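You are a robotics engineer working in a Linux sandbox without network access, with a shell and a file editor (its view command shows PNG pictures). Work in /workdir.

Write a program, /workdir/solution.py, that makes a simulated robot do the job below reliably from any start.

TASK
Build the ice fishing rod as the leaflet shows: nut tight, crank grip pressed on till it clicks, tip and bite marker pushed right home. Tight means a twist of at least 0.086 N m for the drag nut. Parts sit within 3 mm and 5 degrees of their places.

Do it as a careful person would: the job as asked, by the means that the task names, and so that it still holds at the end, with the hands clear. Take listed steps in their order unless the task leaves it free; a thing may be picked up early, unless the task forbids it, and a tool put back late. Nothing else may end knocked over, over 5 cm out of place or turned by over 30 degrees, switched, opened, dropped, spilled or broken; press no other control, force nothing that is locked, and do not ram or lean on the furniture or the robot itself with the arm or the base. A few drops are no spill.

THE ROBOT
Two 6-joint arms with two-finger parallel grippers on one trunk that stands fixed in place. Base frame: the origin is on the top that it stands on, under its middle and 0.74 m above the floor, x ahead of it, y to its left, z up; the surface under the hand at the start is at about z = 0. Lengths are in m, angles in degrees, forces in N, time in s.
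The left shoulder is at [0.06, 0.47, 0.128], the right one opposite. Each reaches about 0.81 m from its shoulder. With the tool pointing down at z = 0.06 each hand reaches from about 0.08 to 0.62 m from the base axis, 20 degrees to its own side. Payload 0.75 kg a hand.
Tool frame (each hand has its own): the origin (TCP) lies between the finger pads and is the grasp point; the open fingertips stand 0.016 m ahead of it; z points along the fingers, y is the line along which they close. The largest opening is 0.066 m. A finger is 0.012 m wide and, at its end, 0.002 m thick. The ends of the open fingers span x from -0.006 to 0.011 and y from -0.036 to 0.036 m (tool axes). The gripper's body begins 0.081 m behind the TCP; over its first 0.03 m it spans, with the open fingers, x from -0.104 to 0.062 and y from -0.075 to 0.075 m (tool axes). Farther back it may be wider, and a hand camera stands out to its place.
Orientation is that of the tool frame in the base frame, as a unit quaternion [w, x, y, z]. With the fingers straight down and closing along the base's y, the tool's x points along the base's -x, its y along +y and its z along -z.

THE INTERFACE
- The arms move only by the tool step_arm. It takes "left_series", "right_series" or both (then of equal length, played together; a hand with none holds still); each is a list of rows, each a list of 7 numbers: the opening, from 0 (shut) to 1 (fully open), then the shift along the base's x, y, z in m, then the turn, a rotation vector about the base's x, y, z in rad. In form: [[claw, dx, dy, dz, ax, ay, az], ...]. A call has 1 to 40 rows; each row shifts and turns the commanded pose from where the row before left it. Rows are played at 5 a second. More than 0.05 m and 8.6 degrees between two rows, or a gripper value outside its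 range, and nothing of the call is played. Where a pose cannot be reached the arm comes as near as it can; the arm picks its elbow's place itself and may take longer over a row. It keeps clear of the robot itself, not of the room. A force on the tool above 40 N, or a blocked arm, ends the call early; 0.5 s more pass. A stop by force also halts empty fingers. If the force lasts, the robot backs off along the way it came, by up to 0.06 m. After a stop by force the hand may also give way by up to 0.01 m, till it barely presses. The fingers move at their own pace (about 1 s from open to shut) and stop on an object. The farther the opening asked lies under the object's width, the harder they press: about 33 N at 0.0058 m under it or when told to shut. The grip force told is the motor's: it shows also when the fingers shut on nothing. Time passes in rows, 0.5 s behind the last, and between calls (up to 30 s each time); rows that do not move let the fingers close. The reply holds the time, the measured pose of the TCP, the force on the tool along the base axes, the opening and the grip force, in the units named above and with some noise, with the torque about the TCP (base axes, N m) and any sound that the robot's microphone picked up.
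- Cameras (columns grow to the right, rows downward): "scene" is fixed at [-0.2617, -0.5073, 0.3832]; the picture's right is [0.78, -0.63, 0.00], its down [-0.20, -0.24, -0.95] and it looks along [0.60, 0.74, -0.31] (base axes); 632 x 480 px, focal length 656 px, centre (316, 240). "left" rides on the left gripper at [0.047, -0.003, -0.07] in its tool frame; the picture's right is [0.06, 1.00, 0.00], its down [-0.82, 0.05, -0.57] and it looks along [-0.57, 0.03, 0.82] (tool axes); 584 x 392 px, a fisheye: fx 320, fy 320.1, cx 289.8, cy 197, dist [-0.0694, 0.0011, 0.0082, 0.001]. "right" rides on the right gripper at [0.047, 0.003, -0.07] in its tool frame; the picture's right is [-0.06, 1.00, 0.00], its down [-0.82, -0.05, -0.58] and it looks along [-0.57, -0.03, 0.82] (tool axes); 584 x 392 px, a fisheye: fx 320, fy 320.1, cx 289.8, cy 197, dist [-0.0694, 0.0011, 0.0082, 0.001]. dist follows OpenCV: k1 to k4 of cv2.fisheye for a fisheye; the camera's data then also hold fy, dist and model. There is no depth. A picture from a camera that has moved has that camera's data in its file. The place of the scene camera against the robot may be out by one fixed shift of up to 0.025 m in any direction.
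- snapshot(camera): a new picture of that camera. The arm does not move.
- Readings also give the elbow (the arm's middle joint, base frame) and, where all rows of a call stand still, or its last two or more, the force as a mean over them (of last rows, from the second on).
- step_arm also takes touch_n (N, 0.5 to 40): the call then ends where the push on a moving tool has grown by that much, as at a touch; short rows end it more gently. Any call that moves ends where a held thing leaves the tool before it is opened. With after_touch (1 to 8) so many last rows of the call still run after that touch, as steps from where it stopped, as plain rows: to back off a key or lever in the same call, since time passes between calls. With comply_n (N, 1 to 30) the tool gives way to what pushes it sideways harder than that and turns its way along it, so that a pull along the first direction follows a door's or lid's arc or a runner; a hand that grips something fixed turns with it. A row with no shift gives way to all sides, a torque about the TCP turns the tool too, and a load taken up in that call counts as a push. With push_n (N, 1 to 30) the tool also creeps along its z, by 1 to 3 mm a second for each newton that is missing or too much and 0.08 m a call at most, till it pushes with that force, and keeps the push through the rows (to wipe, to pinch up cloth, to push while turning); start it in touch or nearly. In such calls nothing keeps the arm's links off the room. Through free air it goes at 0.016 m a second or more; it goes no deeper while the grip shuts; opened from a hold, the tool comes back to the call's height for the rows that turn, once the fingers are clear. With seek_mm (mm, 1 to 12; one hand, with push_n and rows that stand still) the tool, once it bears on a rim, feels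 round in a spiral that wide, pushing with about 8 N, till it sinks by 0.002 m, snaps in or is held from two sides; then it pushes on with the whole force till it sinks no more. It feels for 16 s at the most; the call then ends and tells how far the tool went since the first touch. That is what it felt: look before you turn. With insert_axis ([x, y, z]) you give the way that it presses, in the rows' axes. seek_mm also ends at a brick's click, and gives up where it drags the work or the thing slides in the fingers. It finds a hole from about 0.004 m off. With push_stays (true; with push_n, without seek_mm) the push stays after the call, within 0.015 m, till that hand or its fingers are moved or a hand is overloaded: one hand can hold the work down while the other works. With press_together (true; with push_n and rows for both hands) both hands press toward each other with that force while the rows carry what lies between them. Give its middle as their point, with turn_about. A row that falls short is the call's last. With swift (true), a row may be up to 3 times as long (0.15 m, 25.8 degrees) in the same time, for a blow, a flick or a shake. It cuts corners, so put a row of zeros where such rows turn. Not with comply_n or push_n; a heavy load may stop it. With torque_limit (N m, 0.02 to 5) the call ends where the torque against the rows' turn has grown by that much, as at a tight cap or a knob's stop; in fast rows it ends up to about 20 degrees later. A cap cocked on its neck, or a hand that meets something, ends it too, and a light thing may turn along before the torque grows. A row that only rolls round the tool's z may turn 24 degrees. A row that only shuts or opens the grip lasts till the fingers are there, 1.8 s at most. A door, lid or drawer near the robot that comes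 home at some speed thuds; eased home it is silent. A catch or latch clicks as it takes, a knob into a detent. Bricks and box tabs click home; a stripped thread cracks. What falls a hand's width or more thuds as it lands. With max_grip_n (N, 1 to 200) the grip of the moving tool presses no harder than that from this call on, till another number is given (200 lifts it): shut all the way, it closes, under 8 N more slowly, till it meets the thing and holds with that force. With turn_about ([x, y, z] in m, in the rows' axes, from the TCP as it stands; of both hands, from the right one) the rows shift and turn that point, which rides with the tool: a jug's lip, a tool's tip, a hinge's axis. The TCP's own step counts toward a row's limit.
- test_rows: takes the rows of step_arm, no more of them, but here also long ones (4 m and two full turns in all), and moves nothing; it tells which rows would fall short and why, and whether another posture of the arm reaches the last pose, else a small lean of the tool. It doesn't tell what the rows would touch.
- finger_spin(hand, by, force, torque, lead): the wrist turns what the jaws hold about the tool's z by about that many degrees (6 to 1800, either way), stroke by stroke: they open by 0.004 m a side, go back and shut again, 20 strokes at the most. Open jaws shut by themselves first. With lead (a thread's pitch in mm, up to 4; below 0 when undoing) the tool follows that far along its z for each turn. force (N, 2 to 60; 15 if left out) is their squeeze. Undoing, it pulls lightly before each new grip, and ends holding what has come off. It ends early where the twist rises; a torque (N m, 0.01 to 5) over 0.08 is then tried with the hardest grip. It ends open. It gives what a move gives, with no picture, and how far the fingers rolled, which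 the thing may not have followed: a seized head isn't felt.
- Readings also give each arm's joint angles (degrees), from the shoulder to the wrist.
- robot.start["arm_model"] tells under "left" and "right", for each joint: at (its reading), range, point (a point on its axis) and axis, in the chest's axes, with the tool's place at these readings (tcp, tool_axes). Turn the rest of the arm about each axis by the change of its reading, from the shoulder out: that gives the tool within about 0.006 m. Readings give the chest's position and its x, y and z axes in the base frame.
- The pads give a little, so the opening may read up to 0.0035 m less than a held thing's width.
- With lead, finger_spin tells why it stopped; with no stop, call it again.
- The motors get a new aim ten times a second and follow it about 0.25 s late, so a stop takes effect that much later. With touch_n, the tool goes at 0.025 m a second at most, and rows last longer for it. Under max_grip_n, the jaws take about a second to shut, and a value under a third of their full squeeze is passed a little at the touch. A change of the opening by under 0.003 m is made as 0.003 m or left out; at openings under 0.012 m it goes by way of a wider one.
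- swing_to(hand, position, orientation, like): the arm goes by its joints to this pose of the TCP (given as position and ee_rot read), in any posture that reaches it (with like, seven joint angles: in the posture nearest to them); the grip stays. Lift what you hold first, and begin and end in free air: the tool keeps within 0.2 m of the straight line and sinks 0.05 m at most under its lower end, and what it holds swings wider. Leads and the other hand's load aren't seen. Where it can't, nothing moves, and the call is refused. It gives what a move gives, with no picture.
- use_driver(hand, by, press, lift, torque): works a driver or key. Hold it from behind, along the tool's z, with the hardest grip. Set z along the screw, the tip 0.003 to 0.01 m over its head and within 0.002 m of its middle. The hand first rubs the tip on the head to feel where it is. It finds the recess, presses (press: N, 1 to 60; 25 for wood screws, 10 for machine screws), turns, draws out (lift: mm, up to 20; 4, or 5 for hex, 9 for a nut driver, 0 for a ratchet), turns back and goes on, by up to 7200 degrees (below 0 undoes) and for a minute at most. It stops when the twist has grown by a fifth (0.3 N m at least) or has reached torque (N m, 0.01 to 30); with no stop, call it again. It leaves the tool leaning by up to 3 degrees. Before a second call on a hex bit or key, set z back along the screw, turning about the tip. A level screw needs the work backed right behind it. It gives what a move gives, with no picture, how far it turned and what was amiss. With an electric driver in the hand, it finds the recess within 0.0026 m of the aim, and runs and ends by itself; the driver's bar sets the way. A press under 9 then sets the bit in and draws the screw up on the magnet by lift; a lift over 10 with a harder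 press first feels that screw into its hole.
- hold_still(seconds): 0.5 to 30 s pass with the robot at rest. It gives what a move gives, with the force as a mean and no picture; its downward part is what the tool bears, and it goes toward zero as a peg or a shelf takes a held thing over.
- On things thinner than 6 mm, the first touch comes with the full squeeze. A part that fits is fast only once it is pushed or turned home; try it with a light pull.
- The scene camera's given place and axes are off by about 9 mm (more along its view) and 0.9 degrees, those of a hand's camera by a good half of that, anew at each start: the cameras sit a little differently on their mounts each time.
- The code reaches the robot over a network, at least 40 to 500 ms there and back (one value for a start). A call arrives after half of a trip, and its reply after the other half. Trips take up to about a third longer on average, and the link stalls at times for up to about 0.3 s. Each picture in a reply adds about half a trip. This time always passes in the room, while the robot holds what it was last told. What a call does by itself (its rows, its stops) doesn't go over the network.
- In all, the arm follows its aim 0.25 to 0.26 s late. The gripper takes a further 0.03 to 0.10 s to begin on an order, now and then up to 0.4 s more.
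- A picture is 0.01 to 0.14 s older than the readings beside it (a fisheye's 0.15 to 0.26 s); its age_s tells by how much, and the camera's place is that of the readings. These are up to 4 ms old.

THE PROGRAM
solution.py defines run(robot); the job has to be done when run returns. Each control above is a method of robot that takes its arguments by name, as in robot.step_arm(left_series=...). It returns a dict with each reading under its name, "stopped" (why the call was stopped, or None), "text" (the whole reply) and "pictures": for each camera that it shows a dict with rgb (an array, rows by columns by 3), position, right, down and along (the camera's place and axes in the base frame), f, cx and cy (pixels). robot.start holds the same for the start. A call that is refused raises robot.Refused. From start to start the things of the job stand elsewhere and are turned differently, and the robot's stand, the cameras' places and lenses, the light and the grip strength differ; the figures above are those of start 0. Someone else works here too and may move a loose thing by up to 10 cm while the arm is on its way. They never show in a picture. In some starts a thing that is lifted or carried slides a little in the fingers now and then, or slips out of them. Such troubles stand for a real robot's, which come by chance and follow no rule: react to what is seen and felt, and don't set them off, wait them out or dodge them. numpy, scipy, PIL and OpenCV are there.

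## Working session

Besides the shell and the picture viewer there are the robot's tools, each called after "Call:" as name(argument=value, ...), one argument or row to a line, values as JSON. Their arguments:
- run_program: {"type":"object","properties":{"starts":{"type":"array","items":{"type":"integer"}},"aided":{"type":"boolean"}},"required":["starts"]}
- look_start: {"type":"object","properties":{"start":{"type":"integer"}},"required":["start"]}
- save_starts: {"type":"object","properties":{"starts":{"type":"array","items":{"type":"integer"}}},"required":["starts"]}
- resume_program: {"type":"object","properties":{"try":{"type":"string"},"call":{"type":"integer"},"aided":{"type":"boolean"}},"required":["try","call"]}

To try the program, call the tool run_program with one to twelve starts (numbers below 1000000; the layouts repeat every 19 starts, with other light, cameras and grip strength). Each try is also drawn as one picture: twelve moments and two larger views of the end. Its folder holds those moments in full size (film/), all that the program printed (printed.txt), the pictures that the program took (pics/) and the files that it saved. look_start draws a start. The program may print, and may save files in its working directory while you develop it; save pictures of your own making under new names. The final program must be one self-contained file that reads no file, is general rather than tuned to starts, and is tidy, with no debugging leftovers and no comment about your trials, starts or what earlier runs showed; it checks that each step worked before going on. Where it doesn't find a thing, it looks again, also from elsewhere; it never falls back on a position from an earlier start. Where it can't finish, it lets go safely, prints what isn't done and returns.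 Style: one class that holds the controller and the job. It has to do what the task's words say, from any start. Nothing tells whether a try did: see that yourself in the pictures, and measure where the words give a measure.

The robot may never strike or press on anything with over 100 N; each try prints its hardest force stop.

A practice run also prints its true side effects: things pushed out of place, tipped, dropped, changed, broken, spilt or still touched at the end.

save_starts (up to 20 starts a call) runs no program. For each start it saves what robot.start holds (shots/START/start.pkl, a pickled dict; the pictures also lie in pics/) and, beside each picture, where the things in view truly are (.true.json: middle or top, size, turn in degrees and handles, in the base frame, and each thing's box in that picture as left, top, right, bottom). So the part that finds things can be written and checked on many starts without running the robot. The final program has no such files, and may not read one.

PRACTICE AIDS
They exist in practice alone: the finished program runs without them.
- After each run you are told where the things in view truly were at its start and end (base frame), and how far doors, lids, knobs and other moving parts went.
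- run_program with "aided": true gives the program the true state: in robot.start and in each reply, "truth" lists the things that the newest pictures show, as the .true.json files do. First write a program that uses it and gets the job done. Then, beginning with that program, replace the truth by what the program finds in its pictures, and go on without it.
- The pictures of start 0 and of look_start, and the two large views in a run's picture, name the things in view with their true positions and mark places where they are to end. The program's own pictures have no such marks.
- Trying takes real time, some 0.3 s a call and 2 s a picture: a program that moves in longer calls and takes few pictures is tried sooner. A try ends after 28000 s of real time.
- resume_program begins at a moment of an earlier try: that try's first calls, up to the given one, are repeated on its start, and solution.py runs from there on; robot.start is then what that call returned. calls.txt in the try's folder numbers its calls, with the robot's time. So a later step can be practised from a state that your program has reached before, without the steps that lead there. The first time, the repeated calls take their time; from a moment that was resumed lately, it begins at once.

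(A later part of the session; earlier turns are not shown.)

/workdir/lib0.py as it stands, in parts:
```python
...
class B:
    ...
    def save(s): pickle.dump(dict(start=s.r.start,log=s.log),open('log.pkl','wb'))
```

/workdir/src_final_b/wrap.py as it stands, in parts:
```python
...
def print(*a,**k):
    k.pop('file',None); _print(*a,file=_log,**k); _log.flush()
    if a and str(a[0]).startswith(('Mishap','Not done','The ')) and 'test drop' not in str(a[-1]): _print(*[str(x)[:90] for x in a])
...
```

View /workdir/runs/068_start178/film.png

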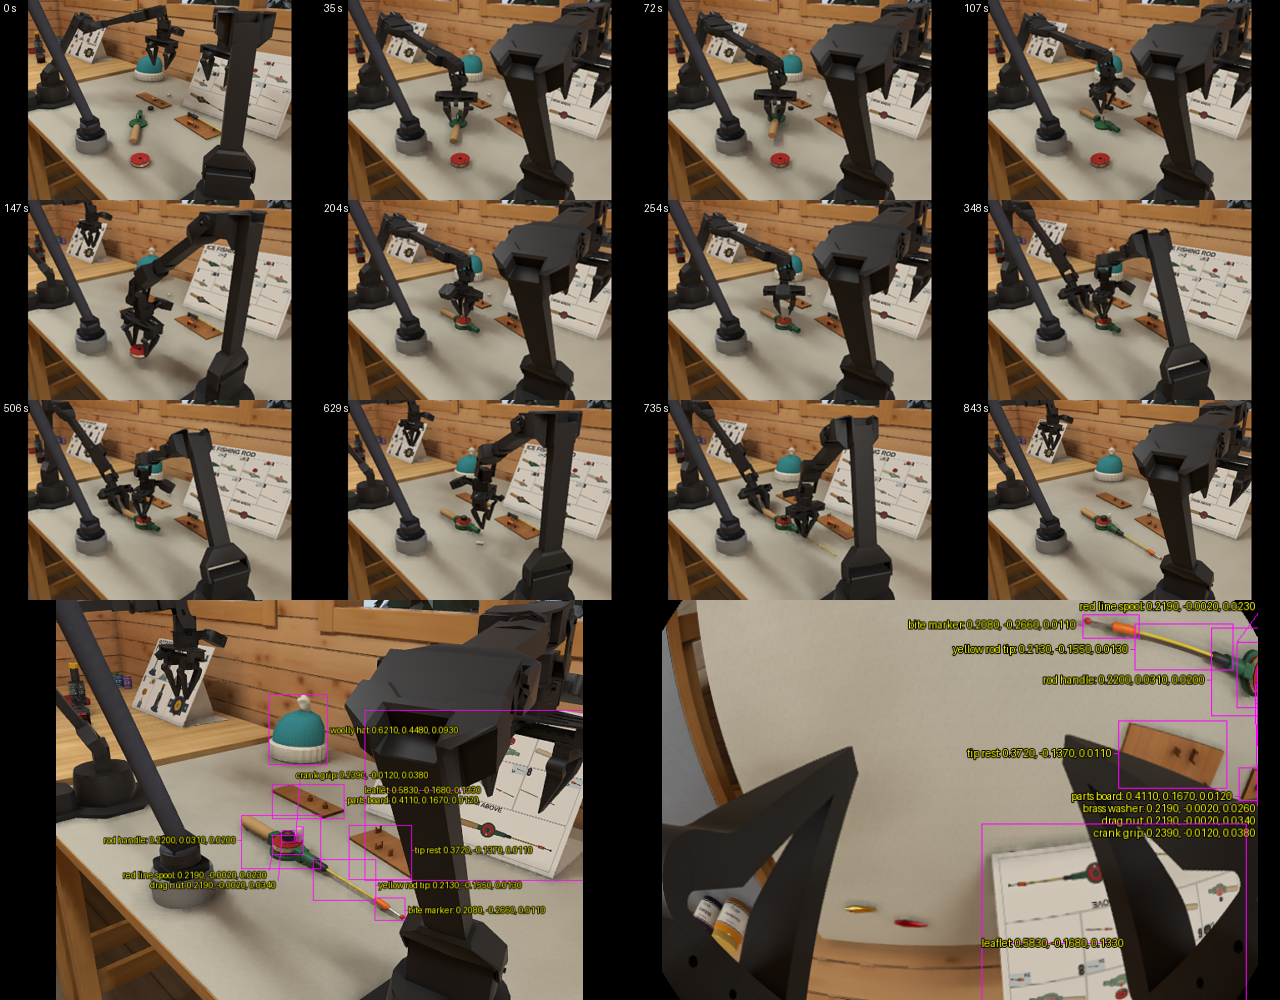

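View /workdir/runs/068_start182/film.png

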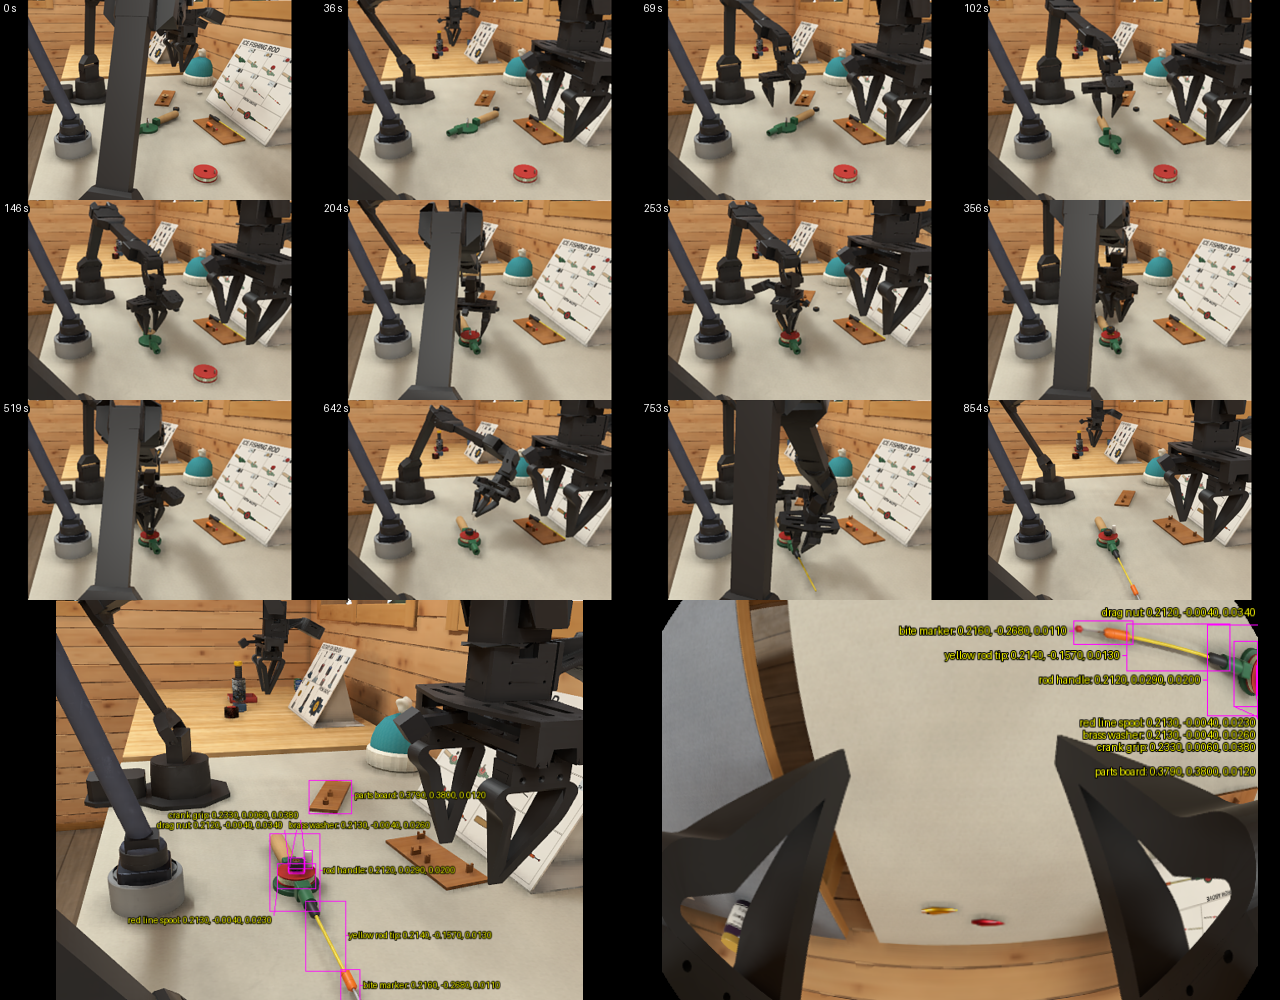

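```bash
cd /workdir && cat > /tmp/ends.py <<'E'
import numpy as np
# start: handle, spool, brass, tip, marker, nut, crank (x,y in mm), as reported
E={164:(197,20,198,-13,198,-13,200,-166,201,-277,198,-13,216,-25),165:(183,33,182,-1,182,0,178,-153,176,-264,182,0,191,-21),
166:(224,31,222,-2,223,-1,214,-155,207,-266,222,-2,244,-9),167:(212,35,212,2,213,2,212,-152,211,-263,212,2,220,23),
168:(217,40,218,7,218,7,221,-146,223,-257,217,7,239,0),169:(214,34,213,0,213,2,207,-152,203,-263,213,1,233,-10),
170:(230,32,230,0,230,0,229,-154,228,-265,230,-1,252,-6),171:(225,34,225,2,223,1,224,-152,223,-263,225,1,206,-10),
172:(253,52,253,18,253,18,247,-134,244,-245,252,19,266,0),173:(207,7,214,-26,214,-25,242,-176,263,-285,213,-26,236,-24),
174:(196,46,191,13,191,13,164,-137,144,-247,191,13,212,4),175:(160,76,160,43,160,43,157,-110,155,-221,160,43,182,49),
176:(243,51,243,18,244,19,244,-136,244,-247,243,18,242,40),177:(299,43,300,10,300,10,304,-143,307,-254,300,10,320,-1),
178:(220,31,219,-2,219,-2,213,-155,208,-266,219,-2,239,-12),179:(199,58,199,25,199,25,202,-128,204,-239,199,25,179,36),
180:(225,51,224,18,224,18,218,-135,213,-246,223,18,231,39),181:(208,31,206,-1,206,-1,201,-155,197,-266,207,-2,215,19),
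182:(212,29,213,-4,213,-4,214,-157,216,-268,212,-4,233,6),183:(204,29,204,-4,205,-3,206,-157,206,-268,205,-4,226,-7),
184:(189,32,191,-1,191,-1,197,-154,201,-264,191,-1,186,-23),185:(227,36,225,3,226,3,217,-150,210,-261,225,3,248,3),
186:(213,32,212,0,212,-1,209,-154,207,-265,213,-1,218,21),187:(223,32,225,-1,225,-1,230,-154,234,-265,224,-1,246,-9)}
A=np.array(list(E.values()),float).reshape(-1,7,2); n=lambda a,b:np.linalg.norm(A[:,a]-A[:,b],axis=1)
for name,d in (('handle-tip',n(0,3)),('tip-marker',n(3,4)),('handle-spool',n(0,1)),('nut-brass',n(5,2)),('nut-spool',n(5,1)),('spool-crank',n(1,6))): print(name,d.min().round(1),d.max().round(1))
E
python /tmp/ends.py; for s in 178 182; do echo $s; ls runs/068_start$s/pics | grep png | tr '\n' ' ' | cut -c1-2600; echo; done; md5sum solution.py runs/068_start187/solution.py runs/067_start164/solution.py; cat pk.py
```

```text
handle-tip 185.8 187.0
tip-marker 110.1 111.8
handle-spool 32.0 34.0
nut-brass 0.0 2.0
nut-spool 0.0 1.4
spool-crank 21.6 23.1
178
000_left.png 000_right.png 000_scene.png 005_left.png 008_left.png 012_left.png 016_left.png 021_right.png 026_left.png 029_left.png 033_left.png 048_left.png 053_left.png 057_left.png 060_left.png 064_left.png 069_left.png 079_left.png 083_left.png 086_left.png 091_left.png 101_left.png 106_left.png 110_left.png 134_left.png 139_right.png 142_right.png 148_right.png 154_right.png 157_right.png 161_right.png 181_right.png 187_left.png 190_left.png 194_left.png 206_left.png 210_left.png 217_left.png 229_left.png 234_left.png 246_left.png 251_left.png 266_left.png 271_left.png 283_left.png 287_left.png 290_left.png 294_left.png 305_left.png 308_left.png 313_left.png 326_left.png 330_left.png 340_right.png 343_right.png 360_right.png 374_right.png 388_right.png 408_right.png 425_right.png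 442_right.png 471_right.png 477_right.png 481_left.png 484_left.png 487_left.png 492_left.png 498_left.png 506_left.png 513_right.png 517_right.png 520_right.png 527_right.png 531_right.png 539_right.png 551_right.png 555_right.png 575_right.png 578_right.png 582_right.png 588_right.png 593_left.png 602_right.png 607_right.png 629_right.png 660_right.png 664_right.png 667_right.png 671_right.png 681_right.png 686_left.png 694_right.png 698_right.png 702_right.png 727_right.png 

182
000_left.png 000_right.png 000_scene.png 005_left.png 008_left.png 012_left.png 016_left.png 021_right.png 024_right.png 028_right.png 034_left.png 037_left.png 042_left.png 059_left.png 064_left.png 068_left.png 071_left.png 081_left.png 091_left.png 100_left.png 104_left.png 107_left.png 111_left.png 122_left.png 127_left.png 137_left.png 160_left.png 165_right.png 168_right.png 171_right.png 179_right.png 182_right.png 189_right.png 214_right.png 219_left.png 222_left.png 225_left.png 232_left.png 238_left.png 247_left.png 263_left.png 269_left.png 281_left.png 288_left.png 299_left.png 303_left.png 306_left.png 310_left.png 318_left.png 322_left.png 329_left.png 339_left.png 344_left.png 356_right.png 360_right.png 376_right.png 390_right.png 404_right.png 421_right.png 435_right.png 449_right.png 472_right.png 478_right.png 482_left.png 485_left.png 488_left.png 492_left.png 498_left.png 506_left.png 509_left.png 513_left.png 517_left.png 523_left.png 528_left.png 532_left.png 543_left.png 547_left.png 565_right.png 568_right.png 572_right.png 584_right.png 589_left.png 602_right.png 608_right.png 644_right.png 647_right.png 650_right.png 655_right.png 664_right.png 670_left.png 679_right.png 683_right.png 691_right.png 723_right.png 

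cea96d4894930e2f7e4f41a1ccfe72ec  solution.py
cea96d4894930e2f7e4f41a1ccfe72ec  runs/068_start187/solution.py
cea96d4894930e2f7e4f41a1ccfe72ec  runs/067_start164/solution.py
import pickle,sys
from PIL import Image, ImageDraw
a=sys.argv[1:]; cols=3 if len(a)>4 else 2
M=Image.new('RGB',(584*cols,392*((len(a)+cols-1)//cols)))
for k,x in enumerate(a):
    r,s,n=x.split(':'); p=pickle.load(open(f'runs/{r}_start{s}/p{int(n):03d}.pkl','rb')); i=Image.fromarray(p['pic']['rgb']); ImageDraw.Draw(i).text((3,3),x,fill=(255,255,0)); M.paste(i,(k%cols*584,k//cols*392))
    t=p['truth'].get('parts board'); print(x,t and (t['centre'],t['yaw']))
M.save('/tmp/a.png')
```

```bash
cd /workdir && cat > /tmp/mm.py <<'E'
import sys,glob,os
from PIL import Image, ImageDraw
for s in (178,182):
    F=sorted(glob.glob(f'runs/068_start{s}/pics/*_left.png'))[5:]
    F=[f for f in F if int(os.path.basename(f)[:3])<560]
    cols=8; w,h=234,157
    M=Image.new('RGB',(w*cols,h*((len(F)+cols-1)//cols)))
    for k,f in enumerate(F):
        i=Image.open(f).convert('RGB').resize((w,h)); ImageDraw.Draw(i).text((3,3),os.path.basename(f)[:3],fill=(255,0,0)); M.paste(i,(k%cols*w,k//cols*h))
    M.save(f'/tmp/m{s}.png')
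E
python /tmp/mm.py; sed -n 745,830p src/job.py
```

```text
    def keep_off_reel(self, part):
        """Find a slim part that has fallen; where it has come to lie on the reel, lay it on the table."""
        if part.carrier is not None or self.stands(part) and foot_of(part, part.frame) > 16 * MM:
            self.put_aside(self.pick(part, lambda: self.plan_grasp(part, self.arms, self.grasps(part))))

    def back_off(self):
        """After a mishap, free the handle and rise. A part that has given trouble before is laid down."""
        self.read(self.robot.hold_still(seconds=1.0))
        self.bend_elbows(13)
        for arm in (self.right, self.left):
            part = arm.holds
            if part is not None and part.carrier is None:
                self.release_handle()
            elif part is not None and (not self.has(arm, part) or self.caught(part)):
                self.set_down(part, self.where(part), 0.03, 1.0)
                arm.holds, part.fallen = None, True
            if arm.holds is None and not arm.grip:
                self.jaws(arm, arm.width + 8 * MM)
            self.move(arm, self.raised(arm, arm.frame), step=0.01, free=False)
        for arm in self.arms:
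            if arm.holds is None:
                arm.grip = OPENING
            elif arm.holds.hitches and not arm.holds.fallen:
                self.put_aside(arm)
            else:
                arm.holds.hitches = 1

    def take_stock(self):
        """After a mishap, look for the handle and for what has left the fingers."""
        for part in self.parts.values():
            if part.fallen and (part is self.handle or not self.mounted(part)):
                (self.keep_off_reel if part.lying else self.set_upright)(part)
            elif part is self.handle and part.carrier is None:
                self.look_for(part)
            part.fallen = False

    # ------------------------------------------------------------ the job

    def attempt(self, step, *arguments):
        """Try a step till it works. Tell whether it did."""
        for _ in range(ATTEMPTS):
            try:
                if self.mishap:
                    self.back_off()
                step(*arguments)
            except (RuntimeError, ValueError, self.robot.Refused) as mishap:
                self.mishap = mishap
                print('Mishap:', mishap)
            else:
                self.mishap = None
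                return True
        return False

    def take_step(self, step, part):
        """Take one step, with the handle in a good place and nothing else in the hands."""
        if self.mishap:
            self.take_stock()
        if not any(arm.holds is part for arm in self.arms):
            self.lay_out_handle(self.handle)
        step(part)

    def clear_hands(self):
        for arm in self.arms:
            if arm.holds:
                self.put_aside(arm)
            self.park(arm)

    def build(self):
        """Take the leaflet's steps in their order, then clear the hands and tell what is left undone."""
        steps = {'handle': self.lay_out_handle, 'cork': self.slip_on, 'spool': self.slip_on, 'brass': self.slip_on,
                 'nut': self.fit_nut, 'crank': self.fit_crank, 'tip': self.push_on, 'marker': self.push_on}
        undone = list(steps)
        self.attempt(self.bend_elbows, 28)
        self.attempt(self.survey, list(self.parts.values()))
        while undone and self.attempt(self.take_step, steps[undone[0]], self.parts[undone[0]]):
            undone.pop(0)
        if not self.attempt(self.clear_hands):
            print('The hands could not be cleared.')
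        print('Not done: ' + ', '.join(self.parts[name].title for name in undone) if undone else 'The rod is built.')


def run(robot):
    RodBuilder(robot).build()
```

View /tmp/m178.png

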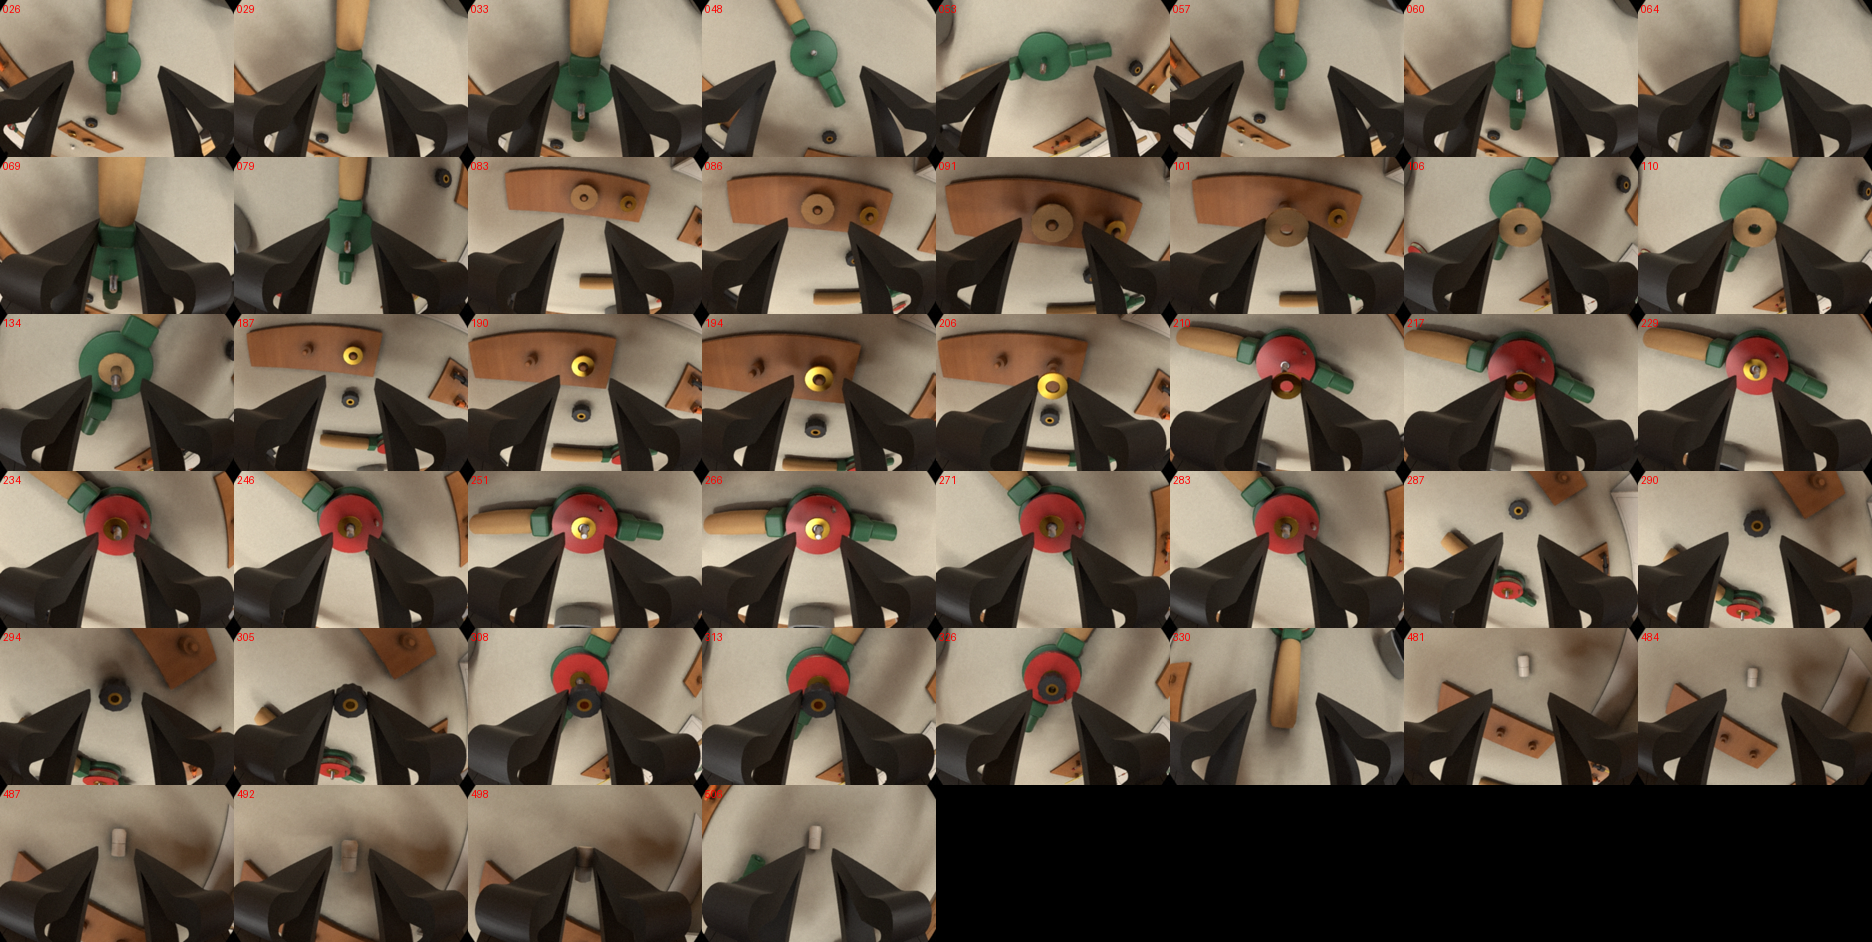

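View /tmp/m182.png

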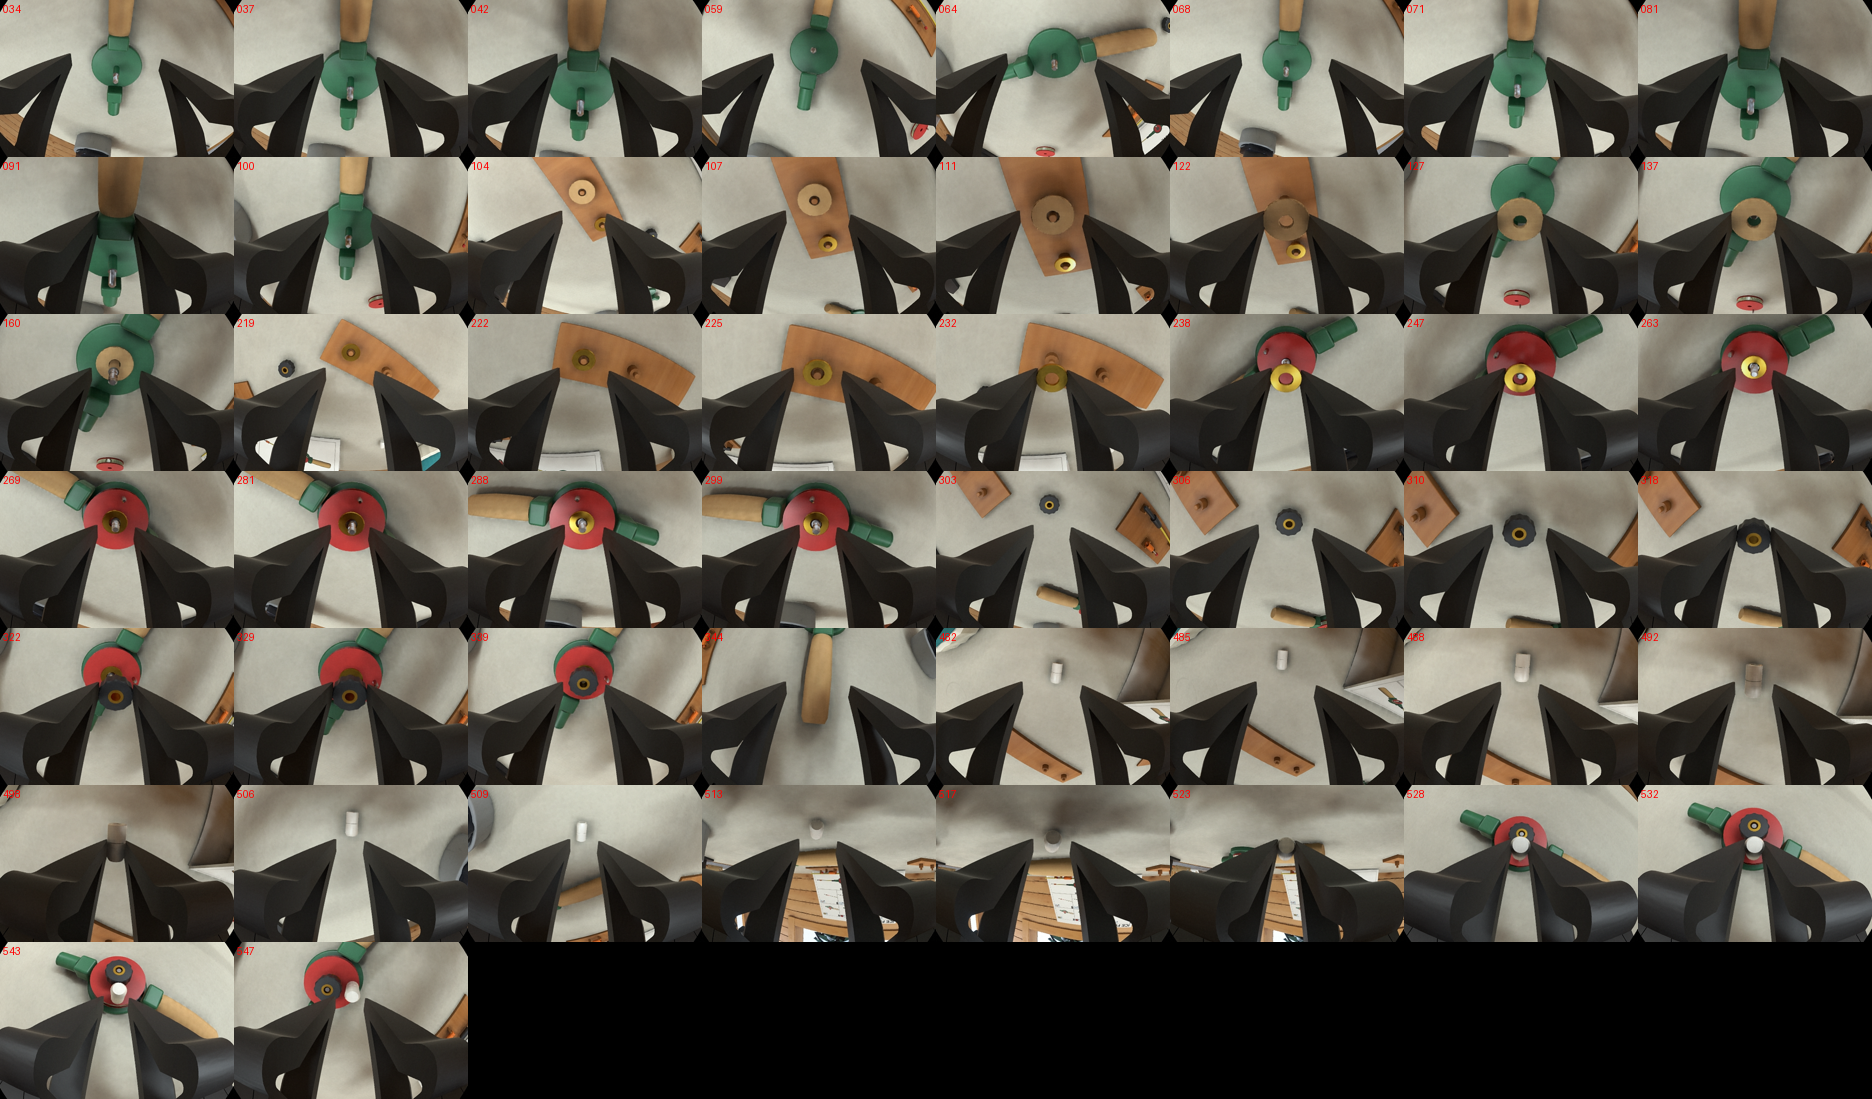

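```bash
cd /workdir && md5sum solution.py && sed -n 1,25p solution.py && grep -n "^class \|^import \|^from \|print(" solution.py && grep -n -i "start\b\|trial\|debug\|todo\|truth\|open(\|imread\|np.load\|sleep" solution.py
```

```text
cea96d4894930e2f7e4f41a1ccfe72ec  solution.py
"""Builds the ice fishing rod as its leaflet shows, with two arms and the cameras on their hands.

Parts are found by fitting the outlines of their shapes to the pictures. Each is brought to its place by sight and
pushed home by feel, and each step is checked before the next one begins. Lengths are in m and angles in rad, unless a
table or a function says otherwise; a frame is a 4 x 4 matrix.
"""
from types import SimpleNamespace as Record

import cv2
import numpy as np
from scipy.ndimage import percentile_filter
from scipy.spatial import ConvexHull
from scipy.spatial.transform import Rotation

MM, DEG = 0.001, np.pi / 180
UP = np.array([0.0, 0.0, 1.0])


# ---------------------------------------------------------------- geometry

def turn(vector):
    return Rotation.from_rotvec(vector).as_matrix()


def turn_vector(matrix):
7:from types import SimpleNamespace as Record
9:import cv2
10:import numpy as np
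11:from scipy.ndimage import percentile_filter
12:from scipy.spatial import ConvexHull
13:from scipy.spatial.transform import Rotation
770:class RodBuilder:
2006:                print('Mishap:', mishap)
2036:            print('The hands could not be cleared.')
2037:        print('Not done: ' + ', '.join(self.parts[name].title for name in undone) if undone else 'The rod is built.')
78:def swing(start, end):
80:    normal = np.cross(start, end)
81:    return turn(unit(normal) * np.arctan2(np.linalg.norm(normal), np.dot(start, end)))
173:        start, ways = carry(inverse(frame), eye), rays @ frame[:3, :3]
174:        toward = piece.middle - start
177:        meet = -(piece.planes[:, :3] @ start + piece.planes[:, 3]) / np.where(slope == 0, 1e-12, slope)
450:def straight(shoulder, start, goal, step):
452:    first, last = backward(shoulder, start), backward(shoulder, goal)
453:    count = int(max(np.linalg.norm(goal[:3, 3] - start[:3, 3]) / step, np.abs(last - first).max() / (8 * DEG))) + 1
457:        joints = backward(shoulder, pose(forward(shoulder, even)[:3, :3], start[:3, 3] + share * (goal - start)[:3, 3]))
788:        self.read(robot.start)
790:            arm.mount = self.find_mount(arm, robot.start['pictures'][arm.name])
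794:        start = self.robot.start
795:        shoulder = np.add(start['chest position'], start['arm_model'][name]['point'][1])
852:        aims, start, last, lead, way = [], arm.told, arm.told, arm.lead, np.zeros(6)
859:            self.mend_aim(arm, way * (free and not self.bears(arm)), np.abs(arm.told - start))
1839:        left, start = np.inf, self.left.frame
1846:        self.handle.frame = offset(*(self.left.frame - start)[:2, 3]) @ self.handle.frame
```

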